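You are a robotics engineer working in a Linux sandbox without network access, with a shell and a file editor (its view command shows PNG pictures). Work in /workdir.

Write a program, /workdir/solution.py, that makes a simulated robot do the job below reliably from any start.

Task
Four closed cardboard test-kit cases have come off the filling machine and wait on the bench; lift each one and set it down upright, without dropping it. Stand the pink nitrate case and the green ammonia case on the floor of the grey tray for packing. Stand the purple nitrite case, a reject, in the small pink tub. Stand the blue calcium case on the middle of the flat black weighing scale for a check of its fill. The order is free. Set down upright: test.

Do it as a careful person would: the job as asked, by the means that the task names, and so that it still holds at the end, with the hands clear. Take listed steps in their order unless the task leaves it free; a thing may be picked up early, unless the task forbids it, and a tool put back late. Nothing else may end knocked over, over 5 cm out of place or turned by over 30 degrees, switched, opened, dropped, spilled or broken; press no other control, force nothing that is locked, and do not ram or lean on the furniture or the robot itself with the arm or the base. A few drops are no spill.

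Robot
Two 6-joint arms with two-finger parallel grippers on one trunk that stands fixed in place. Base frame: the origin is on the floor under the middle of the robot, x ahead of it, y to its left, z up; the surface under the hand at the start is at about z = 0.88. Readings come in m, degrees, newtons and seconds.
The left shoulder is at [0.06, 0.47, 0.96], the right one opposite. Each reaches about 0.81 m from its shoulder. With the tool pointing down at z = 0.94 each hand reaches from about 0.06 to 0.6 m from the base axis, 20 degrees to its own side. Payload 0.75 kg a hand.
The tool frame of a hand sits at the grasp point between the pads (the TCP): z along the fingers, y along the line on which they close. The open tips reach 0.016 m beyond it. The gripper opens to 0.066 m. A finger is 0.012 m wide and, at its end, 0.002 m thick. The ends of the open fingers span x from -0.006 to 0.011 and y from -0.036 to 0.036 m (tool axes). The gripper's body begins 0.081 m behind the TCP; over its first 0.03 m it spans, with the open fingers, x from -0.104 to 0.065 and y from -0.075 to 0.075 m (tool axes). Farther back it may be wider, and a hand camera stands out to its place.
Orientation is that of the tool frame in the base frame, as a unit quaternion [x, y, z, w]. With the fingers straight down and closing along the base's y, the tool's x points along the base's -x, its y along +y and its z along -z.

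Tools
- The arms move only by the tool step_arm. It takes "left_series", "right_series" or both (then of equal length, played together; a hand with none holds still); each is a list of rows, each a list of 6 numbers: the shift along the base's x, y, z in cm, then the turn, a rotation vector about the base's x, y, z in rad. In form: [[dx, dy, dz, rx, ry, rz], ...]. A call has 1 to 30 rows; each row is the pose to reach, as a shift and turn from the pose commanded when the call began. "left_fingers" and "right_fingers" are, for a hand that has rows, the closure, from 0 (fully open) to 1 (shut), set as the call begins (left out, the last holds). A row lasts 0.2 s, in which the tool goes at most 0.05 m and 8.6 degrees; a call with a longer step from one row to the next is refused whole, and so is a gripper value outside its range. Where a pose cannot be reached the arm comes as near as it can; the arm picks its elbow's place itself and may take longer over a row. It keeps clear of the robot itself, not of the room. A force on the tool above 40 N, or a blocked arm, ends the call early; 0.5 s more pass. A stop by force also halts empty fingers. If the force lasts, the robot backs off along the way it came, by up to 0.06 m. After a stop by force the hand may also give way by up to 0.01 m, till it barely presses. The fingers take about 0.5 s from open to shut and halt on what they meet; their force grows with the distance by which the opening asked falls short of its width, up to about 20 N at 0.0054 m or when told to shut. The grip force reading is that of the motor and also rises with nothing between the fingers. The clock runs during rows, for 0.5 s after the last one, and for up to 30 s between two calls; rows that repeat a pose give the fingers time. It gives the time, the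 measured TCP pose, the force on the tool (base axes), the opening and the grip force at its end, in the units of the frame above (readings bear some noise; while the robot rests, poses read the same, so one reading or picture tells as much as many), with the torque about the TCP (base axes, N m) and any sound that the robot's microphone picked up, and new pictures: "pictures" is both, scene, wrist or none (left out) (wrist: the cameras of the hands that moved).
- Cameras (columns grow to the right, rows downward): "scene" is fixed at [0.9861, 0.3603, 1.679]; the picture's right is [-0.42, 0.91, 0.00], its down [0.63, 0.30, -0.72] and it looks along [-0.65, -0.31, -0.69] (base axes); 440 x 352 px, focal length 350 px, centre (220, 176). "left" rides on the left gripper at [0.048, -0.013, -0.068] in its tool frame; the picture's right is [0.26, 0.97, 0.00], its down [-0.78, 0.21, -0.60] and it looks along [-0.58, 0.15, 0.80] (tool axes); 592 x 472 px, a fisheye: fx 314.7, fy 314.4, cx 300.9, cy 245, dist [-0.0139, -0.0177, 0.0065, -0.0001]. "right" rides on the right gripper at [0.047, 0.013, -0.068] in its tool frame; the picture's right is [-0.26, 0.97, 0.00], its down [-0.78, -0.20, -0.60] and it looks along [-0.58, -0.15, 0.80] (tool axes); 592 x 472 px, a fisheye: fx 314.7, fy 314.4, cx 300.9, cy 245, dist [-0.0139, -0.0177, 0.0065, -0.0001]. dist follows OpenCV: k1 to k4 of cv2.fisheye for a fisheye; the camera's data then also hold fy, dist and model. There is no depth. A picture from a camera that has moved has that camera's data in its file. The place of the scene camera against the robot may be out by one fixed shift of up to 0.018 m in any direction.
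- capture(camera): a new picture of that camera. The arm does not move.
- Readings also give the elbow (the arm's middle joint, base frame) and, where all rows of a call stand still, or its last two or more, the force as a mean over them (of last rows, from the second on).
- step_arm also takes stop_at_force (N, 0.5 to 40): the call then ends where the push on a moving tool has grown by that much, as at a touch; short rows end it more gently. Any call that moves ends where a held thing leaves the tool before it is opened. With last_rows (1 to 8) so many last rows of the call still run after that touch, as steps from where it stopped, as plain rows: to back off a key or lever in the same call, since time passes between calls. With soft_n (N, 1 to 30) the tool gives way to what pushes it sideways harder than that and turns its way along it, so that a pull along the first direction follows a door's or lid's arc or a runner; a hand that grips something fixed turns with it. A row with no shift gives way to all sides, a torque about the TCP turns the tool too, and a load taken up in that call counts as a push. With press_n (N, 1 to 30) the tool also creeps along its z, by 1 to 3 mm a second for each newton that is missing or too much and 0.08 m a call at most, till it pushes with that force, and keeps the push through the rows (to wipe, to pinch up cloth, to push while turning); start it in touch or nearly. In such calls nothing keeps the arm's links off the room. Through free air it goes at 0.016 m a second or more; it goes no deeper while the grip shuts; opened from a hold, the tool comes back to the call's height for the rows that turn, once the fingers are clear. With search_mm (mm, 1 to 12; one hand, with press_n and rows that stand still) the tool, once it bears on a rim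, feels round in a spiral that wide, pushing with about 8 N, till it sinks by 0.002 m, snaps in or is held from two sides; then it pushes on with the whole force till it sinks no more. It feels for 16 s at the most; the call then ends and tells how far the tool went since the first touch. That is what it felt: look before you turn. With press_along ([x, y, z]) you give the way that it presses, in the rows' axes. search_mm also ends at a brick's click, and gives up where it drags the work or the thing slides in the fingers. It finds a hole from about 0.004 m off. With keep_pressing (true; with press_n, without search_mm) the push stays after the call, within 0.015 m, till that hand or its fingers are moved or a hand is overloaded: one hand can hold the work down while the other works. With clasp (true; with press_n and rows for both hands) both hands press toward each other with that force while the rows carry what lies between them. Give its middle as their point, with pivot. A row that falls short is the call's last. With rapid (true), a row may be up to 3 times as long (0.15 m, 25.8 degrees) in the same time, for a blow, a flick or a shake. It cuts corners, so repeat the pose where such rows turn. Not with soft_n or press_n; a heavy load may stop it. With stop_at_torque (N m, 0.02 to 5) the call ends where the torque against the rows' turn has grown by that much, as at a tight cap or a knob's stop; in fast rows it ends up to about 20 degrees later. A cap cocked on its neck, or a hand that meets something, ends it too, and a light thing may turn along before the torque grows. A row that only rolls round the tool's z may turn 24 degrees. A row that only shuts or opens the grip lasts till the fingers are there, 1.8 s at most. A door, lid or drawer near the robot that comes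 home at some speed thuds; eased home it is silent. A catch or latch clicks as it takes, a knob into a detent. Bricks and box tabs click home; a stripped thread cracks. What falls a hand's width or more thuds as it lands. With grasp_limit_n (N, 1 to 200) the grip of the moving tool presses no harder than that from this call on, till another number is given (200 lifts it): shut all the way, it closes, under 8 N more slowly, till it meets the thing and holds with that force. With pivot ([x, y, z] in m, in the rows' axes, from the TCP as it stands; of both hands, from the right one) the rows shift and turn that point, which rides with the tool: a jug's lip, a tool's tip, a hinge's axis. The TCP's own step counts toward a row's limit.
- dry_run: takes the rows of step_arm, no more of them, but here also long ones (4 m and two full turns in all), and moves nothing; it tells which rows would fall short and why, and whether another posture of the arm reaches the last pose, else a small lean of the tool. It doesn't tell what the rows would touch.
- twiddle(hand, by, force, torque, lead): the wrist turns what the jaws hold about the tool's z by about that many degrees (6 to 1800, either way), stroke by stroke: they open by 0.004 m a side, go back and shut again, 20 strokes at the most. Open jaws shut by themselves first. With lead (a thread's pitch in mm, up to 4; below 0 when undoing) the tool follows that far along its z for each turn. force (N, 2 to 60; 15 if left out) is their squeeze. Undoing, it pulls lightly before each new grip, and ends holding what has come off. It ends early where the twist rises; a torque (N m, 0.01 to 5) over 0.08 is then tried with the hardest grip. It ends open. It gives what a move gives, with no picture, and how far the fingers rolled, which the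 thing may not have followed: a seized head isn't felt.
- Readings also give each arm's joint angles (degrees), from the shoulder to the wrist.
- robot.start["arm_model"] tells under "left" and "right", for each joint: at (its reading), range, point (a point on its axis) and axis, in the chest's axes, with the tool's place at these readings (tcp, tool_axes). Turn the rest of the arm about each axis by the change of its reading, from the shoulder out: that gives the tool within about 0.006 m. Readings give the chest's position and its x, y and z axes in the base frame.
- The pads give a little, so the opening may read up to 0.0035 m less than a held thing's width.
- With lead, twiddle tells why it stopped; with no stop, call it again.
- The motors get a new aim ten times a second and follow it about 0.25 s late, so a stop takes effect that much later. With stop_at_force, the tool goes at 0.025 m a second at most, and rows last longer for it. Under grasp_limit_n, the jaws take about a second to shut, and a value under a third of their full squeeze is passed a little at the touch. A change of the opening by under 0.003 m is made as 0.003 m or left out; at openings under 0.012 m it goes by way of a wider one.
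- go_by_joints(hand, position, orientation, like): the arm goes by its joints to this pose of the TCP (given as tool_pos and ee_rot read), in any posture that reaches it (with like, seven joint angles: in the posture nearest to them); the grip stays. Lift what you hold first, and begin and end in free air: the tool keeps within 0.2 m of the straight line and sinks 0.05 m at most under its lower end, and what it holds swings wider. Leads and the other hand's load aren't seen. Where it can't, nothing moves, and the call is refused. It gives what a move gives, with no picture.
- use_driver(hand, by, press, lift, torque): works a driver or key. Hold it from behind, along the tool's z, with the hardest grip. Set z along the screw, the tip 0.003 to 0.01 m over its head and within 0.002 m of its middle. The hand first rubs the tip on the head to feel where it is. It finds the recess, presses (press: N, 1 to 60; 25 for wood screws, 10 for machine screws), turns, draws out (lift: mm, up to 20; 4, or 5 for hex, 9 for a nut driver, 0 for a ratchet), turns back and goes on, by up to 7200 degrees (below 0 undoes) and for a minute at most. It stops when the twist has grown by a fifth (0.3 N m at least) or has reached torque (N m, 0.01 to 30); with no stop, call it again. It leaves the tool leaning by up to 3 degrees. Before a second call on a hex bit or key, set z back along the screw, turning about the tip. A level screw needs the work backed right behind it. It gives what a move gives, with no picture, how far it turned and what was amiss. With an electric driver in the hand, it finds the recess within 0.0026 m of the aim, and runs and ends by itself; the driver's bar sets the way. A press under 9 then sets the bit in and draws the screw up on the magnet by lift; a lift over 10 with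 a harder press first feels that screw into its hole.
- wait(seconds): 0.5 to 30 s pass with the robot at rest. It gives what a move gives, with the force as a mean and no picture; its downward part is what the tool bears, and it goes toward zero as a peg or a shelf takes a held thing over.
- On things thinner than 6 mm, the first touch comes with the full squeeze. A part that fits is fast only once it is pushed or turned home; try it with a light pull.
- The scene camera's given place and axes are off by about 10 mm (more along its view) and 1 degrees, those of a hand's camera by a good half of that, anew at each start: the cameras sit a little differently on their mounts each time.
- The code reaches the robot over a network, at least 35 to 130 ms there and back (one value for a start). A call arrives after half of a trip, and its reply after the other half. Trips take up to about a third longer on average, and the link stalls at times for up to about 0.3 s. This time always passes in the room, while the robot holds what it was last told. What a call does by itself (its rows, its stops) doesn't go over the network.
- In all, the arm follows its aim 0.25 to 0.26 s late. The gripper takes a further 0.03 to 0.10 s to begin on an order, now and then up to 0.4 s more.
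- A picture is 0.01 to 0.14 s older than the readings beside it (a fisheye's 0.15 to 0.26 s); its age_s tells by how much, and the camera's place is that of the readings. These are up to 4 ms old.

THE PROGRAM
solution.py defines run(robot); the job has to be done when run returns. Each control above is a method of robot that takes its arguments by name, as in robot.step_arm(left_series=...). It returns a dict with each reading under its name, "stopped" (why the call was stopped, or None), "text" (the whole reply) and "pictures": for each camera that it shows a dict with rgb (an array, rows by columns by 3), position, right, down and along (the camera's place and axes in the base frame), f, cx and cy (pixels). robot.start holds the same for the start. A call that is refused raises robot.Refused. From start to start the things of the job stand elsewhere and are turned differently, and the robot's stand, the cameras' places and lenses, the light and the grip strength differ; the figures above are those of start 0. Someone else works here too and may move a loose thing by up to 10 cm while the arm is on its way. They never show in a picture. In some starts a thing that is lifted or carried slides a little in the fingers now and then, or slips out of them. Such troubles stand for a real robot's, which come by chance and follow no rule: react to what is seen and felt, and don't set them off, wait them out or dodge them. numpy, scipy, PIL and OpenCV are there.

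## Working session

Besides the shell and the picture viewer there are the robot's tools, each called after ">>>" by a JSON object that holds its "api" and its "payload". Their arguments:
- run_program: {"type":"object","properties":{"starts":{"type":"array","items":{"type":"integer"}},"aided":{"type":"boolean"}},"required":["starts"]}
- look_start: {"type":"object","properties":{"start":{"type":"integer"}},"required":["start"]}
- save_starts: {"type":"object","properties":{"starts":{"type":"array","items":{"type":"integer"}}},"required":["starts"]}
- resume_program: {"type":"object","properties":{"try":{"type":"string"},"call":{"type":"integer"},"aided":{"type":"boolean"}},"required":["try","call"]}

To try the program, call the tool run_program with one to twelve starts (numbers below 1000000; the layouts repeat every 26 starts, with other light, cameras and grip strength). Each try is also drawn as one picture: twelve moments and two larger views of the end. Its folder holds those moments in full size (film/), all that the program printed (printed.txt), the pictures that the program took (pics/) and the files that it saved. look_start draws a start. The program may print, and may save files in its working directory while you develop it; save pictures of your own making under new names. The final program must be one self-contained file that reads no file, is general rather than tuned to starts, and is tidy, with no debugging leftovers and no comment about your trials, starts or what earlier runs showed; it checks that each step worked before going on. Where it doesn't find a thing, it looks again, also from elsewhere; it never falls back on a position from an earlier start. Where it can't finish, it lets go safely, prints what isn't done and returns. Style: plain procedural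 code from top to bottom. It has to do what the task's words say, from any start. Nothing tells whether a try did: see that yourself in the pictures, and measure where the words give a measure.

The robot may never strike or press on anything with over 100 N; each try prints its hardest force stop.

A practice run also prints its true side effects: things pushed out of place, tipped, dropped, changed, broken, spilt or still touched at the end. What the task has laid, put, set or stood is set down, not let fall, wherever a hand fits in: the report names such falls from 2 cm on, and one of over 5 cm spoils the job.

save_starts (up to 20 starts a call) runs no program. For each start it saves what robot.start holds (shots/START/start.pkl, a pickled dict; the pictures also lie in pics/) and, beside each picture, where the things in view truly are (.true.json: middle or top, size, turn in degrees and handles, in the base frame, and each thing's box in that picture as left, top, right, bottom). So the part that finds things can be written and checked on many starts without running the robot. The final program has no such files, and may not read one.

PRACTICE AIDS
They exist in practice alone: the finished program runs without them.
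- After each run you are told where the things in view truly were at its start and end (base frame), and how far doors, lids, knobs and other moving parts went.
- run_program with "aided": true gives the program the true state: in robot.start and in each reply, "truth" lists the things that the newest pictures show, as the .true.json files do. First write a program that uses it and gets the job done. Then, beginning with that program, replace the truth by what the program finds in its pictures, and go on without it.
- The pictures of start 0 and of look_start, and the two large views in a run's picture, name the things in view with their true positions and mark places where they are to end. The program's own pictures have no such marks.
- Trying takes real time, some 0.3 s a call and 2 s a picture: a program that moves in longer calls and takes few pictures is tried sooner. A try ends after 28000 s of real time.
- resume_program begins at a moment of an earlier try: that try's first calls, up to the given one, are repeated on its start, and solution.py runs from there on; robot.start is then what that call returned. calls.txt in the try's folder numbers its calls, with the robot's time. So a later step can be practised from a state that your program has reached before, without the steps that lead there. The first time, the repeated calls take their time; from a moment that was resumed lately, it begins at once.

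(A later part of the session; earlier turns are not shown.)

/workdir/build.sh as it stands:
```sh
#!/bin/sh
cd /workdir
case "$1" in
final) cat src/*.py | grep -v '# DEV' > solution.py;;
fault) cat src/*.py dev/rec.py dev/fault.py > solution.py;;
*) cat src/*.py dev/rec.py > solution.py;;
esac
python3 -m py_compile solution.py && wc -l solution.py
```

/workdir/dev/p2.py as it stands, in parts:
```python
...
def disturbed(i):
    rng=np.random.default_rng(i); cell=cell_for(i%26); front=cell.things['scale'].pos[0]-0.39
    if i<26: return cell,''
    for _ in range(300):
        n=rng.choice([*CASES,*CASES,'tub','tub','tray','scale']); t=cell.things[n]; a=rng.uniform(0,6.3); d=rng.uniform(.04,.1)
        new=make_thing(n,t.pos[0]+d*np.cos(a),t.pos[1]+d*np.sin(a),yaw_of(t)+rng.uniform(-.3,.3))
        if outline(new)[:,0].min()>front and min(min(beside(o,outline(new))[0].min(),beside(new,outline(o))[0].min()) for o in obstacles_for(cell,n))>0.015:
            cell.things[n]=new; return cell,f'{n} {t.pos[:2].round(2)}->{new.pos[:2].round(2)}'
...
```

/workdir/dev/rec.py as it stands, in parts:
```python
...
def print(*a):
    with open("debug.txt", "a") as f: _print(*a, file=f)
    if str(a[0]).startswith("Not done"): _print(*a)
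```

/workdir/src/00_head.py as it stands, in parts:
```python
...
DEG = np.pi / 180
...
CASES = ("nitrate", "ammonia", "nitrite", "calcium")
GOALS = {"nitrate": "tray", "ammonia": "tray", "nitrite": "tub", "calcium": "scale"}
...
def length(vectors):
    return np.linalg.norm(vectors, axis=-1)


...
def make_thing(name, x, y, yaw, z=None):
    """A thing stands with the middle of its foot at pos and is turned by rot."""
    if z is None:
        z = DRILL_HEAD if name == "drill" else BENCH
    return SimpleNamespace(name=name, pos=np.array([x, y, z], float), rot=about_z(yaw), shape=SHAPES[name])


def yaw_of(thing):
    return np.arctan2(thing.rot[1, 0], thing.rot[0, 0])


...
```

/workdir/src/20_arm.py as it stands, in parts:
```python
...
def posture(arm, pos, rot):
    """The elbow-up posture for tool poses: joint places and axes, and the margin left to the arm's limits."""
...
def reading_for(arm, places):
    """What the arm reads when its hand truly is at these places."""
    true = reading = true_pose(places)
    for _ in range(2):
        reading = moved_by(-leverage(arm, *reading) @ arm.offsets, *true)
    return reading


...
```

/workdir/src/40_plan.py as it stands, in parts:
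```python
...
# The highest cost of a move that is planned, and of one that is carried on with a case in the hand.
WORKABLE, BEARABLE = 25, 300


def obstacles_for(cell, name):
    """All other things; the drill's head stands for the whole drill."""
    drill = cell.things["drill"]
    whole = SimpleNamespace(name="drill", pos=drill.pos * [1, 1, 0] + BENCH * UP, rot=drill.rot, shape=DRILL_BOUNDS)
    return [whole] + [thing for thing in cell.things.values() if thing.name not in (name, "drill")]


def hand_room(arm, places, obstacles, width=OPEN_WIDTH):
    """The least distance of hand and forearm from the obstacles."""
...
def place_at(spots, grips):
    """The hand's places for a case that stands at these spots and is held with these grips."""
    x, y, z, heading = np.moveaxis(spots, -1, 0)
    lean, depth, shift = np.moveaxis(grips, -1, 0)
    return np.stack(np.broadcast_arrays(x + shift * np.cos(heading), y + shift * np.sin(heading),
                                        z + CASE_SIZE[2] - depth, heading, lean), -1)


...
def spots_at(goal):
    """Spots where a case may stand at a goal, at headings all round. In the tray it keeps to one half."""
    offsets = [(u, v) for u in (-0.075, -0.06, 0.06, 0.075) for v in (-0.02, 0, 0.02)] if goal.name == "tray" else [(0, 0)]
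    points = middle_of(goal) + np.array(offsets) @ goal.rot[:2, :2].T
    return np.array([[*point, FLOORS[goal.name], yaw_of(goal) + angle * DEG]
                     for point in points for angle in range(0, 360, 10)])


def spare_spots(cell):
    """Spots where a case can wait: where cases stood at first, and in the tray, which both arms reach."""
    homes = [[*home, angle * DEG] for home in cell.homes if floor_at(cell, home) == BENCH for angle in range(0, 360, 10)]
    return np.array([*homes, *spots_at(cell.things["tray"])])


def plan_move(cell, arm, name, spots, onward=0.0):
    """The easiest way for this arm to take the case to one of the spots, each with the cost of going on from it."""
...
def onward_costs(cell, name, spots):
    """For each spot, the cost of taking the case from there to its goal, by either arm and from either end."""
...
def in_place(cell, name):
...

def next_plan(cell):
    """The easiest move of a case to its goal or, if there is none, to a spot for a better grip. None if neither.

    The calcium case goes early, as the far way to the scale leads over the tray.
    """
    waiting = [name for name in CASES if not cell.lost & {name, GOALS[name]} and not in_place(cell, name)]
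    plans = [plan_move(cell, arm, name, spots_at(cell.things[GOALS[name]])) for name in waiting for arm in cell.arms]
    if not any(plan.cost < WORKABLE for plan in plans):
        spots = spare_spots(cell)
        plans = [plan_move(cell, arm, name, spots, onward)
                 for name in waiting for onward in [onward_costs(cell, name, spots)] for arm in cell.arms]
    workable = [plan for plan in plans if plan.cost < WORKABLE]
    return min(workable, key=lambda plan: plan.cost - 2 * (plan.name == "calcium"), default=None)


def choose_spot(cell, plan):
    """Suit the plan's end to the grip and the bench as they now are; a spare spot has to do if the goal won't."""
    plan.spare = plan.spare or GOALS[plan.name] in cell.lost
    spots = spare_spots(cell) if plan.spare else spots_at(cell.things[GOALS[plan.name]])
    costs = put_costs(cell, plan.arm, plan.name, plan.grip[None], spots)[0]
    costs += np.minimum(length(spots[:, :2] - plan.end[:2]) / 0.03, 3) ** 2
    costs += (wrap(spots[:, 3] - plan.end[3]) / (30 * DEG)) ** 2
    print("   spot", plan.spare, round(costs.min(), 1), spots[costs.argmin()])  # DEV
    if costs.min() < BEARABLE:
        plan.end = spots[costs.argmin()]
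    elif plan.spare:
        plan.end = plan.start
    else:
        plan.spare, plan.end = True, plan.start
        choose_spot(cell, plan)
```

```bash
cd /workdir; cat src/00_head.py src/20_arm.py
```

```text
"""Stand four test-kit cases in the tray, in the tub and on the scale.

Lengths are in metres and angles in radians; places are in the base frame.
"""
from copy import copy
from types import SimpleNamespace

import cv2
import numpy as np
from scipy.optimize import least_squares
from scipy.spatial.transform import Rotation

BENCH = 0.88
BENCH_X, BENCH_Y = (0.21, 0.82), (-0.64, 0.64)
DEG = np.pi / 180
UP = np.array([0.0, 0.0, 1.0])

CASES = ("nitrate", "ammonia", "nitrite", "calcium")
GOALS = {"nitrate": "tray", "ammonia": "tray", "nitrite": "tub", "calcium": "scale"}
CONTAINERS = ("tray", "tub")
FLOORS = {"tray": BENCH + 0.003, "tub": BENCH + 0.003, "scale": BENCH + 0.018}
CASE_SIZE = np.array([0.085, 0.045, 0.12])

# Length, width, height, corner radius, and how far the foot is drawn in.
SHAPES = {name: (*CASE_SIZE, 0.0, 0.0) for name in CASES}
SHAPES.update(tray=(0.30, 0.20, 0.10, 0.035, 0.012), tub=(0.18, 0.14, 0.08, 0.03, 0.01),
              scale=(0.22, 0.17, 0.018, 0.012, 0.0), drill=(0.10, 0.042, 0.042, 0.0, 0.0))
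DRILL_HEAD = BENCH + 0.18
DRILL_BOUNDS = (0.22, 0.085, 0.235, 0.03, 0.0)
PAN_OFFSET = 0.018

# Red, green and blue of the bench's wood, relative to a neutral grey.
WOOD = np.array([1.15, 1.0, 0.745])
# Hue and its spread in degrees, and least strength, in the plane of log(R/G), log(B/G).
COLOURS = {"nitrate": (29, 14, 0.28), "nitrite": (64, 19, 0.22), "calcium": (120, 30, 0.24),
           "ammonia": (-124, 28, 0.28), "tub": (-5, 19, 0.27), "drill": (-55, 16, 0.68)}

# Outline of an open finger as the hand camera sees it, in the tool frame.
FINGER_OUTLINE = np.array([[0.0167, 0.049, -0.02], [0.0098, 0.033, 0.016],
                           [-0.0004, 0.033, 0.016], [-0.0196, 0.0377, -0.04]])
OPEN_WIDTH = 0.066


# ---------------------------------------------------------------- geometry

def turn(vector):
    return Rotation.from_rotvec(vector).as_matrix()


def turn_of(matrix):
    return Rotation.from_matrix(matrix).as_rotvec()


def about_z(angle):
    c, s = np.cos(angle), np.sin(angle)
    return np.array([[c, -s, 0.0], [s, c, 0.0], [0.0, 0.0, 1.0]])


def wrap(angle, period=2 * np.pi):
    return (angle + period / 2) % period - period / 2


def length(vectors):
    return np.linalg.norm(vectors, axis=-1)


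def ramp(value, low, high):
    return np.clip((value - low) / (high - low), 0, 1)


def combinations(*ranges):
    return np.stack(np.meshgrid(*ranges), -1).reshape(-1, len(ranges))


def make_thing(name, x, y, yaw, z=None):
    """A thing stands with the middle of its foot at pos and is turned by rot."""
    if z is None:
        z = DRILL_HEAD if name == "drill" else BENCH
    return SimpleNamespace(name=name, pos=np.array([x, y, z], float), rot=about_z(yaw), shape=SHAPES[name])


def yaw_of(thing):
    return np.arctan2(thing.rot[1, 0], thing.rot[0, 0])


def rim_of(shape, inset=0.0):
    """Corners of a shape's outline, counter-clockwise."""
    a, b, _, radius, _ = shape
    steps = np.linspace(0, np.pi / 2, 4) if radius else [0.0]
    corners = []
    for quarter, signs in enumerate(((1, 1), (-1, 1), (-1, -1), (1, -1))):
        centre = (np.array([a, b]) / 2 - radius - inset) * signs
        corners += [centre + radius * np.array([np.cos(t + quarter * np.pi / 2), np.sin(t + quarter * np.pi / 2)])
                    for t in steps]
    return np.array(corners)


def beside(thing, points):
    """How far points lie outside a thing's outline (below zero within it), and how high above its foot."""
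    a, b, height, radius, taper = thing.shape
    local = (points - thing.pos) @ thing.rot
    x, y = np.abs(local[..., 0]) - a / 2 + radius, np.abs(local[..., 1]) - b / 2 + radius
    side = np.hypot(np.maximum(x, 0), np.maximum(y, 0)) + np.minimum(np.maximum(x, y), 0) - radius
    return side + taper * ramp(local[..., 2], height, 0), local[..., 2]


def distance_to(thing, points):
    """Distance of points from a thing, or from a container's wall; below zero inside."""
    side, level = beside(thing, points)
    if thing.name in CONTAINERS:
        side = np.abs(side + 0.002) - 0.002
    over = level - thing.shape[2]
    return np.hypot(np.maximum(side, 0), np.maximum(over, 0)) + np.minimum(np.maximum(side, over), 0)


# ---------------------------------------------------------------- the arms
#
# A place of the hand is [x, y, z, heading, lean]: the middle between the pads, the
# direction in which the fingers lean away from straight down, and by how much.

PAD = np.array([0.0045, 0.0, 0.008])
TRAVEL_HEIGHT = 1.17
CARRY_HEIGHT = 1.13


def make_arm(side, start):
    model = start["arm_model"][side]
    joints = np.array(model["point"])
    arm = SimpleNamespace(side=side, sign=1 if side == "left" else -1, shoulder=joints[1] + start["chest position"],
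                          upper=length(joints[3] - joints[1]), fore=length(joints[5] - joints[3]),
                          hand=length(model["tcp"] - joints[5]), offsets=np.zeros(9), sightings=[])
    read_arm(arm, start)
    picture = start["pictures"][side]
    arm.mount = SimpleNamespace(pos=(picture["position"] - arm.pos) @ arm.rot, rot=arm.rot.T @ camera_axes(picture))
    return arm


def read_arm(arm, reply):
    arm.pos = np.array(reply[arm.side + "_tool_pos"], float)
    arm.rot = Rotation.from_quat(reply[arm.side + "_ee_rot"]).as_matrix()
    arm.width = reply[arm.side + "_width"]
    arm.force = np.array(reply[arm.side + "_wrist_force"], float)  # DEV


def holding(arm):
    return abs(arm.width - CASE_SIZE[1]) < 0.006


def posture(arm, pos, rot):
    """The elbow-up posture for tool poses: joint places and axes, and the margin left to the arm's limits."""
    tool = rot[..., 2]
    wrist = pos - arm.hand * tool
    span = wrist - arm.shoulder
    stretch, out = length(span), length(span[..., :2])
    ahead = span * [1, 1, 0] / out[..., None]
    raised = np.arctan2(span[..., 2], out) + np.arccos(np.clip(
        (arm.upper ** 2 + stretch ** 2 - arm.fore ** 2) / (2 * arm.upper * stretch), -1, 1))
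    elbow = arm.shoulder + arm.upper * (np.cos(raised)[..., None] * ahead + np.sin(raised)[..., None] * UP)
    forearm = (wrist - elbow) / length(wrist - elbow)[..., None]
    across = np.cross(UP, ahead)
    hinge = np.cross(forearm, tool)
    hinge /= length(hinge)[..., None] + 1e-9
    bend, twist, roll = (np.arccos(np.clip((u * v).sum(-1), -1, 1)) / DEG
                         for u, v in ((forearm, tool), (hinge, across), (hinge, rot[..., 1])))
    margin = np.minimum.reduce([arm.upper + arm.fore - 0.004 - stretch, out - 0.07, stretch - 0.16,
                                (raised / DEG - 11) / 300, (bend - 14) / 1000, (122 - bend) / 1000,
                                (140 - twist) / 1000, (155 - roll) / 1000])
    axes = np.stack([np.broadcast_to(UP, tool.shape), across, across, forearm, hinge, tool], -1)
    return SimpleNamespace(elbow=elbow, wrist=wrist, axes=axes, margin=margin)


def leverage(arm, pos, rot):
    """How the hand shifts and turns against its reading for offsets of the six joints and of the shoulder's place."""
    pose = posture(arm, pos, rot)
    joints = (arm.shoulder, arm.shoulder, pose.elbow, pose.wrist, pose.wrist, pose.wrist)
    levers = np.stack([pos - joint for joint in joints], -1)
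    matrix = np.zeros(pos.shape[:-1] + (6, 9))
    matrix[..., :3, :6] = np.cross(pose.axes, levers, axis=-2)
    matrix[..., :3, 6:] = np.eye(3)
    matrix[..., 3:, :6] = pose.axes
    return matrix


def moved_by(error, pos, rot):
    return pos + error[..., :3], turn(error[..., 3:].reshape(-1, 3)).reshape(rot.shape) @ rot


def corrected(arm, pos, rot):
    """Where the hand truly is at this reading."""
    return moved_by(leverage(arm, pos, rot) @ arm.offsets, pos, rot)


def seen_pose(view):
    """Where a hand is by the fitted pose of its camera."""
    rot = view.rot @ view.arm.mount.rot.T
    return view.pos - rot @ view.arm.mount.pos, rot


def learn_offsets(arm, views):
    """Fit the arm's offsets to the poses that its camera's pictures have shown."""
    noise = np.repeat([0.003, 0.5 * DEG], 3)
    for view in views:
        (pos, rot), (read_pos, read_rot) = seen_pose(view), view.reading
        error = np.r_[pos - read_pos, turn_of(rot @ read_rot.T)]
        arm.sightings.append((leverage(arm, read_pos, read_rot) / noise[:, None], error / noise))
    matrices, errors = map(np.array, zip(*arm.sightings))
    prior = np.diag(1 / np.r_[np.array([1.2, 0.7, 0.7, 3, 2, 3]) * DEG, [0.004] * 3])
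    weights = np.ones(len(errors))
    for _ in range(4):
        arm.offsets = np.linalg.lstsq(np.vstack([*(matrices * weights[:, None, None]), prior]),
                                      np.r_[(errors * weights[:, None]).ravel(), np.zeros(9)], rcond=None)[0]
        weights = 1 / np.hypot(1, length(matrices @ arm.offsets - errors) / 3)


def true_pose(places):
    heading, lean = places[..., 3], places[..., 4]
    side = np.stack([-np.sin(heading), np.cos(heading), 0 * heading], -1)
    tool = np.stack([np.sin(lean) * np.cos(heading), np.sin(lean) * np.sin(heading), -np.cos(lean)], -1)
    rot = np.stack([np.cross(side, tool), side, tool], -1)
    return places[..., :3] - rot @ PAD, rot


def reading_for(arm, places):
    """What the arm reads when its hand truly is at these places."""
    true = reading = true_pose(places)
    for _ in range(2):
        reading = moved_by(-leverage(arm, *reading) @ arm.offsets, *true)
    return reading


def hand_pose(arm):
    return corrected(arm, arm.pos, arm.rot)


def place_from(pos, rot):
    heading = np.arctan2(-rot[0, 1], rot[1, 1])
    return np.r_[pos + rot @ PAD, heading, np.arctan2(rot[:2, 2] @ about_z(heading)[:2, 0], -rot[2, 2])]


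def place_of(arm):
    return place_from(*hand_pose(arm))


def bearing(arm, points):
    return np.arctan2(points[..., 1] - arm.shoulder[1], points[..., 0] - arm.shoulder[0])


def ease(arm, places):
    return posture(arm, *reading_for(arm, places)).margin


def raised_to(arm, places, height, lowest):
    """The places at that height, or as near under it as the arm reaches, down to lowest."""
    tries = np.repeat(places[..., None, :], 16, -2)
    tries[..., 2] = np.linspace(np.maximum(height, lowest), lowest, 16, axis=-1)
    fits = ease(arm, tries) > 0.003
    fits[..., -1] = True
    return np.take_along_axis(tries, fits.argmax(-1)[..., None, None], -2)[..., 0, :]


def route(arm, start, end, height):
    """Places from start up to that height, round the shoulder, and down to end."""
    ends = np.array([start, end])
    angle = bearing(arm, ends)
    polar = np.c_[length(ends[:, :2] - arm.shoulder[:2]), angle, ends[:, 2], wrap(ends[:, 3] - angle), ends[:, 4]]
    radius, angle, z, swing, lean = np.linspace(polar[0], polar[1], 14).T
    over = np.c_[arm.shoulder[0] + radius * np.cos(angle), arm.shoulder[1] + radius * np.sin(angle), z, angle + swing, lean]
    over = raised_to(arm, over, np.maximum(z, height), np.minimum(z, ends[:, 2].min()))
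    over[[0, -1], 2] = np.maximum(over[[0, -1], 2], ends[:, 2])
    ends[:, 3] = over[[0, -1], 3]
    return np.vstack([np.linspace(ends[0], over[0], 5)[:-1], over, np.linspace(over[-1], ends[1], 5)[1:]])


def timed(arm, path, speed):
    """Places a row apart along a path, from its start, setting off and ending gently; speed is in metres a row."""
    path = np.array(path)
    path[:, 3] = np.unwrap(path[:, 3])
    places = np.vstack([*np.linspace(path[:-1], path[1:], 6, endpoint=False, axis=1), path[-1]])
    steps, elbow = np.diff(places, axis=0), np.diff(posture(arm, *reading_for(arm, places)).elbow, axis=0)
    cost = np.maximum.reduce([length(steps[:, :3]), 0.4 * length(steps[:, 3:]), 1.5 * length(elbow)])
    cost = np.r_[0, np.cumsum(cost + 1e-9)] / speed
    count = int(np.ceil(cost[-1] + 2))
    pace = np.minimum(np.minimum(np.arange(count) + 1, count - np.arange(count)) / 3, 1)
    marks = np.r_[0, np.cumsum(pace)] / pace.sum() * cost[-1]
    return np.stack([np.interp(marks, cost, column) for column in places.T], -1)


def step(cell, **orders):
    try:
        reply = cell.robot.step_arm(**orders)
    except cell.robot.Refused as refusal:
        return {"stopped": f"refused: {refusal}"}
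    for arm in cell.arms:
        read_arm(arm, reply)
    return reply


def follow(cell, paths, speed=0.03):
    """Move hands along paths of places, given as pairs of arm and path. False if that didn't get to the end.

    The joints' friction can read as a force that stops a call, so the move is taken up again a few times.
    """
    timings = [timed(arm, path, speed) for arm, path in paths]
    total = max(map(len, timings)) - 1
    timings = [places[np.minimum(np.arange(total + 1), len(places) - 1)] for places in timings]
    loaded = [arm for arm, _ in paths if holding(arm)]
    first = stops = 0
    while first < total:
        count = min(29, total - first)
        orders = {}
        for (arm, _), places in zip(paths, timings):
            pos, rot = reading_for(arm, places[first:first + count + 1])
            rows = np.c_[100 * (pos - arm.pos), turn_of(rot @ arm.rot.T)]
            rows = rows[1:] - rows[0] * ramp(np.arange(1, count + 1), min(count, 6), 0)[:, None]
            orders[arm.side + "_series"] = within_limits(np.vstack([rows, rows[-1]]))
        reply = step(cell, **orders)
        if reply["stopped"] or any("out of reach" in key for key in reply):
            print("   cut", reply["stopped"], [key for key in reply if "out of reach" in key], first, total)  # DEV
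            stops += 1
            count = 1 + sum(length(places[first:first + count + 1, :3] - place_of(arm)[:3])
                            for (arm, _), places in zip(paths, timings)).argmin()
        if stops > 4 or not all(map(holding, loaded)):
            return False
        first += count
    return True


def within_limits(rows):
    """The rows, held back wherever one would step farther than a row may."""
    kept = [np.zeros(6)]
    for row in rows:
        shift, twist = row[:3] - kept[-1][:3], turn_of(turn(row[3:]) @ turn(kept[-1][3:]).T)
        share = 1 / max(1, length(shift) / 4.5, length(twist) / (8 * DEG))
        kept.append(np.r_[kept[-1][:3] + share * shift, turn_of(turn(share * twist) @ turn(kept[-1][3:]))])
    return np.array(kept[1:]).tolist()


def nudge(cell, arm, shift, twist=(0.0, 0.0, 0.0)):
    """A short, slow move by a shift and a turn."""
    count = min(int(max(length(shift) / 0.008, length(twist) / (3 * DEG))) + 1, 29)
    rows = np.outer(np.minimum(np.arange(1, count + 2) / count, 1), np.r_[100 * shift, twist])
    step(cell, **{arm.side + "_series": within_limits(rows)})


def settle(cell, arm, place, within=0.002):
    """Make up for the soft joints' lag till the hand is at the place or is blocked; gives the distance that is left."""
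    pos, rot = reading_for(arm, place)
    loaded = holding(arm)
    for _ in range(3):
        shift, twist = pos - arm.pos, turn_of(rot @ arm.rot.T)
        if length(shift) < within and length(twist) < within / 0.1 or loaded and not holding(arm):
            break
        nudge(cell, arm, shift, twist)
        if length(pos - arm.pos) > 0.02:
            break
    return length(pos - arm.pos)


def set_fingers(cell, arm, closure):
    step(cell, **{arm.side + "_series": [[0.0] * 6] * 4, arm.side + "_fingers": closure})


def go(cell, arm, place, height=TRAVEL_HEIGHT, speed=0.03):
    return follow(cell, [(arm, route(arm, place_of(arm), place, height))], speed)
```

```bash
cd /workdir; cat src/30_world.py; cat dev/p6.py
```

```text
# ---------------------------------------------------------------- keeping track of the bench
#
# cell.things is the map and cell.memory is the bench as the fixed camera last saw each part of it.
# cell.lost names what isn't where the map has it, cell.vouched what a search has found still there.

UPRIGHT = (0.03, 0.03, 0, 0, 0, 0.5)
SLACK = (0.002, 0.002, 0, 0, 0, 2 * DEG)


def shot_of(arm, picture):
    return SimpleNamespace(arm=arm, picture=picture, reading=(arm.pos, arm.rot), width=arm.width)


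def expect(view, doubt):
    """Aim a hand camera's view by the arm's reading and the offsets learnt so far."""
    pos, rot = corrected(view.arm, *view.reading)
    aim(view, pos + rot @ view.arm.mount.pos, rot @ view.arm.mount.rot, doubt)


def hand_view(shot):
    mount = shot.arm.mount
    view = make_view(shot.picture, usable_pixels(shot.picture, mount, shot.width), shot.arm.gains, -mount.pos @ mount.rot)
    view.arm, view.reading = shot.arm, shot.reading
    expect(view, (0.005, 1.0 * DEG))
    return view


def scene_view(cell, picture):
    """The fixed camera's view, without the parts that the arms and their loads cover."""
    usable = usable_pixels(picture)
    for arm in cell.arms:
        pos, rot = hand_pose(arm)
        pose = posture(arm, pos, rot)
        balls = [(pos + rot @ point, radius) for point, radius in (
            ((0, 0, -0.01), 0.05), ((0, 0, -0.08), 0.09), ((-0.07, 0, -0.13), 0.06))]
        balls += [(point, 0.055) for point in np.linspace(arm.shoulder, pose.elbow, 7)]
        balls += [(point, 0.055) for point in np.linspace(pose.elbow, pose.wrist, 8)]
        balls += [(pos - drop * UP, 0.06) for drop in (0.01, 0.07) if holding(arm)]
        for point, radius in balls:
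            local = (point - cell.scene.pos) @ cell.scene.rot
            if local[2] > 0.1:
                u, v = to_pixels(picture, local)
                cv2.circle(usable, (int(u), int(v)), int(picture["f"] * radius / local[2]), 0, -1)
    view = make_view(picture, usable, cell.scene.gains)
    aim(view, cell.scene.pos, cell.scene.rot, cell.scene.doubt)
    return view


def look(cell, arms):
    """Views from these hands as they stand, followed by the fixed camera's."""
    pictures = step(cell, **{arm.side + "_series": [[0.0] * 6] for arm in arms}, pictures="both")["pictures"]
    return [hand_view(shot_of(arm, pictures[arm.side])) for arm in arms] + [scene_view(cell, pictures["scene"])]


def pinned(view):
    fixed = copy(view)
    aim(fixed, view.pos, view.rot, (0, 0))
    return fixed


def support(views, things, others):
    """How many edge points of the things show where they should, and how many ought to."""
    shares, counts = np.reshape([agreement(view, thing, others) for view in views for thing in things], (-1, 2)).T
    return shares @ counts, counts.sum()


def fair_views(views, thing):
    """The views that look down on a thing steeply enough, or from near enough, to judge where it is."""
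    ways = [view.pos - thing.pos for view in views]
    return [view for view, way in zip(views, ways)
            if way[2] > 0.6 * length(way[:2]) or thing.name != "scale" and length(way) < 0.3]


def screens_for(name, things):
    """The tray's shaded walls are as dark as the scale, so they are left out when looking for that."""
    return [things["tray"]] if name == "scale" else []


def search_bench(views, name, things):
    return search(views, name, np.mean([BENCH_X, BENCH_Y], 1), 0.68, screens=screens_for(name, things), pitch=0.012)


def shows(views, thing, others, share):
    """Whether that share of a thing's edges shows where it should."""
    shown, due = support(fair_views(views, thing), [thing], others)
    print("   found", thing.name, np.round(thing.pos, 3), round(yaw_of(thing) / DEG), round(shown), due)  # DEV
    return shown > max(share * due, 25)


def mistaken(views, thing):
    """Whether another case's colour fills the outline of what was taken for this case."""
    masks = [silhouette(view, thing) * view.usable for view in views]
    cover = {name: sum((view.maps[name] * mask).sum() for view, mask in zip(views, masks)) for name in CASES}
    return thing.name in CASES and cover[thing.name] < 0.5 * max(cover.values())


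def floor_at(cell, point):
    """The height at which a case stands at this point."""
    return max([BENCH] + [floor for name, floor in FLOORS.items() if beside(cell.things[name], point)[0] < 0])


def find_again(cell, views, name):
    """Look for a lost thing where it was, near there and all over the bench, and keep the pose whose edges show best."""
    old, screens = cell.things[name], screens_for(name, cell.things)
    others = [thing for thing in cell.things.values() if thing.name not in cell.lost]
    guesses = [copy(old)]
    for rough in (search(views, name, old.pos[:2], 0.16, screens=screens, pitch=0.008),
                  search_bench(views, name, cell.things)):
        near = search(views, name, rough.pos[:2], 0.04, floor_at(cell, rough.pos) if name in CASES else None, screens)
        for way in ((0, 0, 0), (1, 0, 0), (-1, 0, 0), (0, 1, 0), (0, -1, 0)):
            guesses.append(copy(near))
            guesses[-1].pos = near.pos + near.rot @ np.multiply(way, near.shape[:3]) / 10
    for guess in guesses:
        refine(views, [guess], {name: UPRIGHT}, (24, 14, 8, 4), others)
    guesses = [guess for guess in guesses if not mistaken(views, guess)]
    new = max(guesses, key=lambda guess: np.dot(support(views, [guess], others), (1, -0.3)), default=None)
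    if new and shows(views, new, others, 0.4):
        cell.things[name] = new
        cell.lost.discard(name)
        if length(new.pos - old.pos) < 0.01:
            cell.vouched.add(name)


def map_bench(cell, scene, shots):
    """Find all things, the fixed camera's true pose and the arms' offsets from the first pictures."""
    hands = [hand_view(shot) for shot in shots]
    views, things, names = [scene, *hands], cell.things, (*FLOORS, *CASES)
    for name in names:
        things[name] = search_bench(views, name, things)
    for doubt, reaches in ((3.0, (36, 24, 14)), (1.5, (30, 24, 14, 8, 4)), (1.0, (14, 8, 4, 4))):
        for view in hands:
            expect(view, (0.003, doubt * DEG))
        if doubt > 1:
            for name in names:
                things[name] = search(views, name, things[name].pos[:2], 0.04, screens=screens_for(name, things))
        fitted = list(things.values())
        refine(views, fitted, dict.fromkeys(names, UPRIGHT), reaches)
        for arm in cell.arms:
            arm.sightings = []
            own = [view for view in hands if view.arm is arm]
            learn_offsets(arm, [view for view in own if support([view], fitted, fitted)[0] > 45] or own)
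    views = [pinned(view) for view in views]
    things["drill"] = search(views, "drill", search_bench(views, "drill", things).pos[:2], 0.04)
    cell.lost = {name for name in names if not shows(views, things[name], fitted, 0.6)}
    for name in names:
        if name in cell.lost:
            find_again(cell, views, name)
    cell.homes = [things[name].pos for name in CASES if name not in cell.lost]
    cell.scene = scene
    aim(scene, scene.pos, scene.rot, (0.001, 0.1 * DEG))


def remember(cell, scene):
    cell.memory = np.where(scene.usable[..., None] > 0, scene.maps["shade"], cell.memory)


def put_on_map(cell, thing):
    """Note a thing's new place; what the fixed camera saw of the old and the new place no longer holds."""
    for place in (cell.things[thing.name], thing):
        cell.memory[cv2.dilate(silhouette(cell.scene, place), np.ones((5, 5))) > 0] = 0
    cell.things[thing.name] = thing
    cell.vouched.discard(thing.name)


def sameness(cell, scene, thing):
    """The share of distinct spots along a thing's edges that the fixed camera shows as before; None if too few."""
    points = edges_of(thing, scene)[0]
    patches = project(scene, points)[:, None] + np.argwhere(np.ones((7, 7))) - 3
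    known = sample(scene.usable * (cell.memory[..., 0] > 0), patches).min(1) > 0.99
    known &= ~hidden(scene, points, [other for other in cell.things.values() if other is not thing])
    if known.sum() < 10:
        return None
    now, before = (np.log(sample(image, patches[known])) for image in (scene.maps["shade"], cell.memory))
    now, before = now - now.mean(1, keepdims=True), before - before.mean(1, keepdims=True)
    common, contrast = 2 * (now * before).sum((1, 2)), (now ** 2 + before ** 2).sum((1, 2))
    alike = (common > 0.7 * contrast)[contrast > 0.15]
    return alike.mean() if len(alike) >= 10 else None


def fit_view(view, things, screens):
    """Find a hand camera's pose from the mapped things, starting where it is expected and from a coarse search."""
    guesses = [copy(view), copy(view)]
    shifts = np.arange(-0.012, 0.013, 0.003)
    register(guesses[1], things, combinations(shifts, shifts, shifts, [0], [0], [0]), screens)
    refine(guesses, things, {}, (14, 8, 4), screens)
    best = max(guesses, key=lambda guess: support([guess], things, things + screens)[0])
    view.pos, view.rot = best.pos, best.rot


def review(cell, views, held=None):
    """Sharpen the map with new views, the fixed camera's last. False if a thing is no longer where the map has it."""
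    things = [thing for name, thing in cell.things.items() if name not in (held, *cell.lost)]
    screens = [cell.things[name] for name in ("drill", held) if name]
    same = {thing.name: sameness(cell, views[-1], thing) for thing in things}
    moved = {name for name, share in same.items() if share is not None and share < (0.4 if name in cell.vouched else 0.6)}
    things = [thing for thing in things if thing.name not in ("drill", *moved)]
    for view in views[:-1]:
        fit_view(view, things, screens)
    refine(views, things, dict.fromkeys(same, SLACK), (14, 8, 4, 4), screens)
    for thing in things:
        shown, due = support(fair_views(views, thing), [thing], things + screens)
        if due >= 20 and shown < due * (0.5 if same[thing.name] is None else 0.25) and thing.name not in cell.vouched:
            moved.add(thing.name)
        if due >= 20 and shown < 0.6 * due and (same[thing.name] is None or shown < 0.35 * due): print("   weak", thing.name, round(shown), due, same[thing.name])  # DEV
    remember(cell, views[-1])
    if moved: print("   MOVED", moved, {name: same[name] for name in moved})  # DEV
    cell.lost |= moved
    return not moved


def measure_grip(view, name, grip):
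    """How the case sits between the fingers, given how it did before; None if the picture doesn't tell.

    Only the edges of its top show the depth, and the background can mimic them, so many depths are tried.
    """
    case = make_thing(name, 0, 0, 0, 0.0)
    pos, rot = true_pose(place_at(np.zeros(4), grip))
    same, slid, mount = copy(view), copy(view), view.arm.mount
    for guess in (same, slid):
        aim(guess, pos + rot @ mount.pos, rot @ mount.rot, (0.01, 0.004, 0.01, 2 * DEG, 10 * DEG, 2 * DEG))
    shifts = np.arange(-0.018, 0.019, 0.002)
    motions = combinations(shifts, [-0.002, 0, 0.002], shifts, [0], np.arange(-21, 22, 3) * DEG, [0])
    register(slid, [case], motions, gap=12)
    refine([same, slid], [case], {}, (24, 14, 8, 4))
    guesses = [same, slid]
    for rise in np.arange(-0.008, grip[1] + 0.009, 0.004):
        guesses.append(copy(slid))
        guesses[-1].pos = slid.pos + (pos[2] + rise - seen_pose(slid)[0][2]) * UP
    refine(guesses[2:], [case], {}, (14, 8, 4))
    x, _, z, _, lean = np.transpose([place_from(*seen_pose(guess)) for guess in guesses])
    grips = np.c_[lean, CASE_SIZE[2] - z, x]
    shares, counts = np.transpose([agreement(guess, case) for guess in guesses])
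    colour = (view.maps[name] - 0.3) * view.usable
    cover = np.array([(colour * silhouette(guess, case)).sum() for guess in guesses])
    unlikely = 2 * np.minimum(length((grips - grip) / [0.1, 0.01, 0.01]), 1) + 25 * ramp(grips[:, 1] - grip[1], 0.006, 0.014)
    best = (counts.max() * (shares - 0.5) + cover / 200 - unlikely).argmax()
    print("   grip", np.round(grips[best] * [1 / DEG, 1000, 1000], 1), best, round(shares[best], 2), counts[best])  # DEV
    return grips[best] if shares[best] > 0.5 and counts[best] >= 12 else None


def held_case(arm, name, grip):
    """Where a case is that this hand holds with that grip."""
    (pos, rot), (local_pos, local_rot) = hand_pose(arm), true_pose(place_at(np.zeros(4), grip))
    return SimpleNamespace(name=name, pos=pos - rot @ local_rot.T @ local_pos, rot=rot @ local_rot.T, shape=SHAPES[name])


from p2 import *
import lib; lib.print=lambda *a:None
def slack(arm,place):
    pos,rot=reading_for(arm,place); return 1000*(arm.upper+arm.fore-length(posture(arm,pos,rot).wrist-arm.shoulder))
def one(i):
    cell,what=disturbed(i); out=[]; cell.lost=set(); cell.failed={n:[] for n in CASES}; cell.homes=[cell.things[n].pos for n in CASES]; t0=time.time()
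    for _ in range(10):
        p=next_plan(cell)
        if not p: break
        g=p.grip*[1/DEG,1e3,1e3]; e=place_at(p.end,p.grip)
        r=min(hand_room(p.arm,place_at(s,p.grip),obstacles_for(cell,p.name)) for s in(p.start,p.end))*1e3
        out.append(f"{p.name[:3]+p.name[4]}/{p.arm.side[0]} {p.cost:.1f}"+(f"[{g[0]:.0f},{g[1]:.0f},{g[2]:.0f}] sl{slack(p.arm,e):.0f} rm{r:.0f}" if p.cost>1.9 or p.name=='calcium' else '')+(f' SPARE {p.end[:2].round(2)}' if p.spare else ''))
        cell.things[p.name]=make_thing(p.name,p.end[0],p.end[1],p.end[3],p.end[2])
    return f'{i} '+' | '.join(out)+f' {time.time()-t0:.0f}s '+' '.join([n+'!' for n in CASES if not in_place(cell,n)])
if __name__=='__main__':
    print('\n'.join(Pool(2).map(one,range(26),1)))
    a=cell_for(0).arms[0]; print(a.upper,a.fore,a.hand,a.shoulder)
```

```bash
cd /workdir/dev; cat > p7.py <<'EOF'
from p2 import *
import lib; lib.print=lambda *a:None
def slack(arm,place):
    pos,rot=reading_for(arm,place); return 1000*(arm.upper+arm.fore-length(posture(arm,pos,rot).wrist-arm.shoulder))
def desc(cell,p):
    g=p.grip*[1/DEG,1e3,1e3]; e=place_at(p.end,p.grip)
    r=min(hand_room(p.arm,place_at(s,p.grip),obstacles_for(cell,p.name)) for s in(p.start,p.end))*1e3
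    return f"{p.name}/{p.arm.side[0]} {p.cost:.1f} [{g[0]:.0f},{g[1]:.0f},{g[2]:.0f}] sl{slack(p.arm,e):.0f} rm{r:.0f} start {p.start[:2].round(2)} {p.start[3]/DEG:.0f} end {p.end[:2].round(2)} {p.end[3]/DEG:.0f}"
def one(i):
    cell,what=disturbed(i); out=[str(i)]; cell.lost=set(); cell.failed={n:[] for n in CASES}; cell.homes=[cell.things[n].pos for n in CASES]
    name='calcium'
    out.append(' '.join(f"{n}:{t.pos[:2].round(2)}/{yaw_of(t)/DEG:.0f}" for n,t in cell.things.items()))
    for arm in cell.arms:
        out.append('  direct '+desc(cell,plan_move(cell,arm,name,spots_at(cell.things['scale']))))
    spots=spare_spots(cell); on=onward_costs(cell,name,spots)
    for arm in cell.arms:
        p=plan_move(cell,arm,name,spots,on)
        out.append('  spare '+desc(cell,p))
        if p.cost<25:
            old=cell.things[name]
            cell.things[name]=make_thing(name,p.end[0],p.end[1],p.end[3],p.end[2])
            q=min((plan_move(cell,a,name,spots_at(cell.things['scale'])) for a in cell.arms),key=lambda p:p.cost)
            out.append('     then '+desc(cell,q))
            cell.things[name]=old
    return '\n'.join(out)
if __name__=='__main__':
    print('\n'.join(Pool(2).map(one,[4,17,18,25,3],1)))
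EOF
cd /workdir; ./build.sh; cd dev; head -30 p2.py; python3 p7.py
```

```text
1416 solution.py
from p1 import *
from multiprocessing import Pool
def outline(t):
    r=rim_of(t.shape); return np.c_[np.linspace(r,np.roll(r,-1,0),12).reshape(-1,2),np.zeros(12*len(r))]@t.rot.T+t.pos
def disturbed(i):
    rng=np.random.default_rng(i); cell=cell_for(i%26); front=cell.things['scale'].pos[0]-0.39
    if i<26: return cell,''
    for _ in range(300):
        n=rng.choice([*CASES,*CASES,'tub','tub','tray','scale']); t=cell.things[n]; a=rng.uniform(0,6.3); d=rng.uniform(.04,.1)
        new=make_thing(n,t.pos[0]+d*np.cos(a),t.pos[1]+d*np.sin(a),yaw_of(t)+rng.uniform(-.3,.3))
        if outline(new)[:,0].min()>front and min(min(beside(o,outline(new))[0].min(),beside(new,outline(o))[0].min()) for o in obstacles_for(cell,n))>0.015:
            cell.things[n]=new; return cell,f'{n} {t.pos[:2].round(2)}->{new.pos[:2].round(2)}'
def route_room(cell,p):
    a,b=place_at(p.start,p.grip),place_at(p.end,p.grip); obs=obstacles_for(cell,p.name)
    top=raised_to(p.arm,a,CARRY_HEIGHT,a[2]); hover=raised_to(p.arm,b,CARRY_HEIGHT if p.end[2]<FLOORS['scale'] else b[2]+.045,b[2]+.025)
    R=route(p.arm,top,hover,CARRY_HEIGHT); R=np.vstack(np.linspace(R[:-1],R[1:],4,axis=1))
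    spots=R[:,:4]-np.c_[p.grip[2]*np.cos(R[:,3]),p.grip[2]*np.sin(R[:,3]),0*R[:,0]+.12-p.grip[1],0*R[:,0]]
    park=LOOKS[-1]*[1,p.arm.sign,1,p.arm.sign,1]
    E=np.vstack([route(p.arm,park,drawn_back(a),TRAVEL_HEIGHT),route(p.arm,drawn_back(b),park,TRAVEL_HEIGHT)])
    return case_room(spots,obs).min(),hand_room(p.arm,R,obs,.045).min(),hand_room(p.arm,E,obs).min()
def one(i):
    cell,what=disturbed(i); todo=list(CASES); out=[]; flag=False
    while todo:
        plans=[p for n in todo for a in cell.arms for p in [direct_plan(cell,a,n)] if p and np.isfinite(p.cost)]
        if not plans: out.append('NONE '+str(todo)); flag=True; break
        p=min(plans,key=lambda p:p.cost-2*(p.name=='calcium')); todo.remove(p.name); r=np.array(route_room(cell,p))*1e3
        if r.min()<15 or p.cost>12: out.append(f"{p.name}/{p.arm.side[0]} {p.cost:.1f} room {r.round()}"); flag=True
        cell.things[p.name]=make_thing(p.name,p.end[0],p.end[1],p.end[3],p.end[2])
    return f'{i} {what} '+' | '.join(out) if flag else None
if __name__=='__main__':multiprocessing.pool.RemoteTraceback: 
"""
Traceback (most recent call last):
  File "/workdir/dev/p7.py", line 10, in one
    cell,what=disturbed(i); out=[str(i)]; cell.lost=set(); cell.failed={n:[] for n in CASES}; cell.homes=[cell.things[n].pos for n in CASES]
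              ~~~~~~~~~^^^
  File "/workdir/dev/p2.py", line 6, in disturbed
    rng=np.random.default_rng(i); cell=cell_for(i%26); front=cell.things['scale'].pos[0]-0.39
                                       ~~~~~~~~^^^^^^
  File "/workdir/dev/p1.py", line 3, in cell_for
    st=pickle.load(open(f'shots/{s}/start.pkl','rb'))
                   ~~~~^^^^^^^^^^^^^^^^^^^^^^^^^^^^^
FileNotFoundError: [Errno 2] No such file or directory: 'shots/17/start.pkl'
"""

The above exception was the direct cause of the following exception:

Traceback (most recent call last):
  File "/workdir/dev/p7.py", line 27, in <module>
    print('\n'.join(Pool(2).map(one,[4,17,18,25,3],1)))
                    ~~~~~~~~~~~^^^^^^^^^^^^^^^^^^^^^^
FileNotFoundError: [Errno 2] No such file or directory: 'shots/17/start.pkl'
```

```bash
cd /workdir; python3 dev/p7.py
```

```text
4
nitrate:[ 0.29 -0.3 ]/11 ammonia:[0.28 0.3 ]/-69 nitrite:[0.38 0.47]/144 calcium:[ 0.49 -0.16]/-48 scale:[0.64 0.05]/180 tray:[0.36 0.05]/-1 tub:[0.44 0.3 ]/178 drill:[0.63 0.34]/75
  direct calcium/l 64000000.0 [20,28,0] sl-96 rm20 start [ 0.49 -0.16] -48 end [0.62 0.05] 270
  direct calcium/r 8.5 [65,14,0] sl9 rm13 start [ 0.49 -0.16] -48 end [0.62 0.05] 410
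  spare calcium/l 32000002.1 [20,28,0] sl64 rm34 start [ 0.49 -0.16] -48 end [0.42 0.05] 339
  spare calcium/r 3.2 [45,28,0] sl56 rm21 start [ 0.49 -0.16] -48 end [0.42 0.05] 19
     then calcium/l 1.2 [45,28,0] sl19 rm27 start [0.42 0.05] 19 end [0.62 0.05] 320
17
nitrate:[ 0.37 -0.4 ]/-55 ammonia:[0.35 0.18]/-64 nitrite:[0.35 0.42]/165 calcium:[ 0.51 -0.3 ]/-19 scale:[ 0.69 -0.05]/180 tray:[ 0.44 -0.09]/-86 tub:[0.52 0.25]/-104 drill:[0.68 0.24]/75
  direct calcium/l 64000000.0 [20,28,0] sl-189 rm21 start [ 0.51 -0.3 ] -19 end [ 0.67 -0.05] 270
  direct calcium/r 6.2 [50,14,-22] sl13 rm9 start [ 0.51 -0.3 ] -19 end [ 0.67 -0.05] 390
  spare calcium/l 64000001.8 [20,28,0] sl-250 rm21 start [ 0.51 -0.3 ] -19 end [ 0.51 -0.3 ] 280
  spare calcium/r 2.3 [15,28,0] sl87 rm23 start [ 0.51 -0.3 ] -19 end [ 0.51 -0.3 ] 100
     then calcium/r 1.5 [60,28,0] sl16 rm35 start [ 0.51 -0.3 ] 100 end [ 0.67 -0.05] 410
18
nitrate:[ 0.32 -0.3 ]/-131 ammonia:[0.3  0.21]/133 nitrite:[0.32 0.41]/98 calcium:[ 0.46 -0.34]/15 scale:[0.64 0.  ]/180 tray:[ 0.36 -0.  ]/-89 tub:[0.46 0.28]/-175 drill:[0.63 0.29]/75
  direct calcium/l 64000000.0 [20,28,0] sl-122 rm34 start [ 0.46 -0.34] 15 end [0.62 0.  ] 270
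  direct calcium/r 8.6 [45,28,-22] sl11 rm10 start [ 0.46 -0.34] 15 end [0.62 0.  ] 400
  spare calcium/l 32000001.6 [20,28,0] sl103 rm42 start [ 0.46 -0.34] 15 end [0.36 0.06] -89
  spare calcium/r 1.1 [15,28,0] sl164 rm48 start [ 0.46 -0.34] 15 end [ 0.46 -0.34] 70
     then calcium/r 0.9 [55,28,0] sl20 rm62 start [ 0.46 -0.34] 70 end [0.62 0.  ] 400
25
nitrate:[ 0.33 -0.36]/-150 ammonia:[0.31 0.23]/89 nitrite:[0.29 0.43]/-52 calcium:[ 0.51 -0.36]/-165 scale:[0.64 0.  ]/180 tray:[ 0.37 -0.01]/105 tub:[0.46 0.34]/3 drill:[0.63 0.29]/75
  direct calcium/l 64000000.0 [20,28,0] sl-114 rm20 start [ 0.51 -0.36] -165 end [0.62 0.  ] 280
  direct calcium/r 13.0 [45,28,-22] sl11 rm6 start [ 0.51 -0.36] 15 end [0.62 0.  ] 400
  spare calcium/l 32000001.7 [20,28,0] sl107 rm31 start [ 0.51 -0.36] -165 end [0.35 0.05] 285
  spare calcium/r 1.2 [15,28,0] sl113 rm58 start [ 0.51 -0.36] 15 end [ 0.51 -0.36] 80
     then calcium/r 1.0 [55,28,0] sl21 rm36 start [ 0.51 -0.36] 80 end [0.62 0.  ] 400
3
nitrate:[ 0.39 -0.31]/75 ammonia:[0.29 0.15]/147 nitrite:[0.37 0.37]/-131 calcium:[ 0.51 -0.38]/5 scale:[ 0.64 -0.05]/180 tray:[ 0.38 -0.06]/97 tub:[0.49 0.2 ]/-86 drill:[0.63 0.24]/75
  direct calcium/l 64000000.0 [20,28,0] sl-143 rm34 start [ 0.51 -0.38] 5 end [ 0.62 -0.05] 280
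  direct calcium/r 3.2 [40,20,-22] sl21 rm12 start [ 0.51 -0.38] 5 end [ 0.62 -0.05] 400
  spare calcium/l 32000001.6 [20,28,0] sl71 rm29 start [ 0.51 -0.38] 5 end [ 0.35 -0.01] 297
  spare calcium/r 1.0 [15,28,0] sl125 rm42 start [ 0.51 -0.38] 5 end [ 0.51 -0.38] 70
     then calcium/r 0.7 [50,28,0] sl31 rm54 start [ 0.51 -0.38] 70 end [ 0.62 -0.05] 410
```

```bash
cd /workdir; cp -r src src_v3; python3 - <<'EOF'
import re
p='src/40_plan.py'; s=open(p).read()
old=s[s.index('def next_plan(cell):'):s.index('def choose_spot(cell, plan):')]
new='''def plans_for(cell, name):
    """Each arm's way to take a case to its goal and, if these are awkward, to a spot for a better grip."""
    plans = [plan_move(cell, arm, name, spots_at(cell.things[GOALS[name]])) for arm in cell.arms]
    if min(plan.cost for plan in plans) > AWKWARD:
        spots = spare_spots(cell)
        onward = onward_costs(cell, name, spots) + NEW_GRIP
        plans += [plan_move(cell, arm, name, spots, onward) for arm in cell.arms]
    return plans


def next_plan(cell):
    """The easiest of the moves that are left, or None.

    The calcium case goes early, as the far way to the scale leads over the tray.
    """
    waiting = [name for name in CASES if not cell.lost & {name, GOALS[name]} and not in_place(cell, name)]
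    workable = [plan for name in waiting for plan in plans_for(cell, name) if plan.cost < WORKABLE]
    return min(workable, key=lambda plan: plan.cost - 2 * (plan.name == "calcium"), default=None)


'''
s=s.replace(old,new)
s=s.replace('''WORKABLE, BEARABLE = 25, 300
''','''WORKABLE, BEARABLE = 25, 300
# The cost from which a move counts as awkward, and that of standing a case down to grip it anew.
AWKWARD, NEW_GRIP = 4.5, 1.5
''')
open(p,'w').write(s)
EOF
./build.sh; head -20 dev/lib.py 2>/dev/null; python3 dev/p6.py
```

```text
1423 solution.py
import sys,glob,pickle,json,time
import numpy as np
np.set_printoptions(suppress=True,precision=3,linewidth=170)
for f in sorted(glob.glob('/workdir/src/*.py')): exec(compile(open(f).read(),f,'exec'))
import show
from show import grid
NAMES={'nitrate test kit':'nitrate','ammonia test kit':'ammonia','nitrite test kit':'nitrite','calcium test kit':'calcium','grey tray':'tray','pink tub':'tub','bench scale':'scale','drill driver':'drill'}
def true_things(T):
    if isinstance(T,int): T=show.truth(T).values()
    out={}
    for o in T:
        if o['name'] in NAMES and 'centre' in o:
            n=NAMES[o['name']]
            out[n]=make_thing(n,*o['centre'][:2],(o['yaw']+(90 if n in('scale','drill') else 0))*DEG, o['centre'][2]-0.06 if n in CASES else None)
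    return out
def nominal_mount(c):
    s=1 if c=='left' else -1
    return SimpleNamespace(pos=np.array([0.0475,-0.013*s,-0.068]),rot=camera_axes(dict(right=[0.256*s,0.967,0],down=[-0.776,0.205*s,-0.596],along=[-0.576,0.153*s,0.803])))
def overlay(view,things,sc=1,mask=True):
    im=view.picture['rgb'][:,:,::-1].copy()
0 cali/r 1.0[55,28,0] sl20 rm39 | nita/r 0.5 | ammn/l 0.5 | niti/l 0.7 2s 
1 ammn/l 0.5 | niti/l 0.6 | nita/r 1.0 | cali/r 1.3[60,28,0] sl20 rm38 11s 
2 nita/r 0.5 | cali/r 0.8[55,28,0] sl20 rm83 | ammn/l 0.6 | niti/l 0.6 2s 
3 nita/r 0.6 | cali/r 1.5[40,28,-22] sl24 rm45 | ammn/l 0.8 | niti/l 1.0 2s 
4 ammn/l 0.5 | niti/l 0.6 | nita/r 1.6 | cali/r 5.0[45,28,0] sl359 rm21 SPARE [ 0.29 -0.3 ] | cali/r 2.4[65,28,0] sl12 rm17 14s 
5 cali/r 2.0[45,20,0] sl17 rm15 | nita/r 0.4 | niti/l 0.7 | ammn/l 0.8 2s 
6 nita/r 0.5 | cali/r 1.7[40,28,-22] sl24 rm29 | niti/l 0.6 | ammn/l 1.3 5s 
7 cali/r 1.5[40,28,-22] sl23 rm37 | nita/r 0.5 | niti/l 0.7 | ammn/l 0.8 3s 
8 nita/r 0.4 | cali/r 1.3[60,28,0] sl17 rm51 | niti/l 0.8 | ammn/l 1.3 5s 
9 nita/r 0.5 | cali/r 1.7[65,28,0] sl31 rm36 | niti/l 0.7 | ammn/l 0.5 5s 
10 nita/r 0.5 | niti/l 0.6 | ammn/l 0.7 | cali/r 2.8[50,20,-22] sl21 rm18 1s 
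11 cali/r 1.2[55,28,0] sl17 rm35 | nita/r 0.5 | niti/l 0.7 | ammn/l 0.9 2s 
12 cali/r 1.2[55,28,0] sl17 rm35 | nita/r 0.5 | ammn/l 0.5 | niti/l 0.7 2s 
13 nita/r 0.5 | cali/r 1.4[55,28,0] sl17 rm35 | ammn/l 0.7 | niti/l 0.6 4s 
14 cali/r 2.2[55,28,-22] sl27 rm20 | nita/r 0.4 | niti/l 0.7 | ammn/l 1.0 2s 
15 cali/r 0.5[40,28,0] sl29 rm38 | nita/r 0.4 | niti/l 0.7 | ammn/l 1.3 3s 
16 cali/r 1.2[55,28,0] sl18 rm33 | nita/r 0.4 | ammn/l 0.7 | niti/l 0.6 2s 
17 nita/r 0.4 | niti/l 0.7 | cali/r 3.3[15,28,0] sl254 rm23 SPARE [ 0.37 -0.4 ] | cali/r 1.3[60,28,0] sl16 rm35 | ammn/l 1.4 11s 
18 nita/r 0.5 | cali/r 2.4[20,28,0] sl174 rm139 SPARE [ 0.46 -0.34] | cali/r 0.9[55,28,0] sl20 rm62 | ammn/l 0.6 | niti/l 0.6 9s 
19 cali/r 2.3[55,20,0] sl18 rm18 | nita/r 0.5 | ammn/l 0.6 | niti/l 0.6 2s 
20 cali/r 1.6[40,28,-22] sl23 rm34 | nita/r 0.5 | niti/l 0.6 | ammn/l 0.7 2s 
21 nita/r 0.7 | cali/r 1.8[65,28,0] sl12 rm38 | ammn/l 1.8 | niti/l 0.7 5s 
22 niti/l 0.7 | ammn/l 0.8 | nita/r 1.7 | cali/r 1.4[60,28,0] sl20 rm38 11s 
23 cali/r 0.8[50,28,0] sl30 rm40 | nita/r 0.5 | niti/l 0.7 | ammn/l 0.8 2s 
24 cali/r 1.7[50,28,-22] sl23 rm30 | niti/l 0.6 | ammn/l 0.7 | nita/r 2.8[20,28,-22] sl149 rm11 3s 
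25 nita/r 0.4 | cali/r 2.5[20,28,0] sl129 rm159 SPARE [ 0.51 -0.36] | cali/r 1.0[55,28,0] sl21 rm36 | ammn/l 0.6 | niti/l 0.6 9s 
0.3058458108263051 0.30001863275470075 0.19971204270148557 [0.06 0.47 0.96]
```

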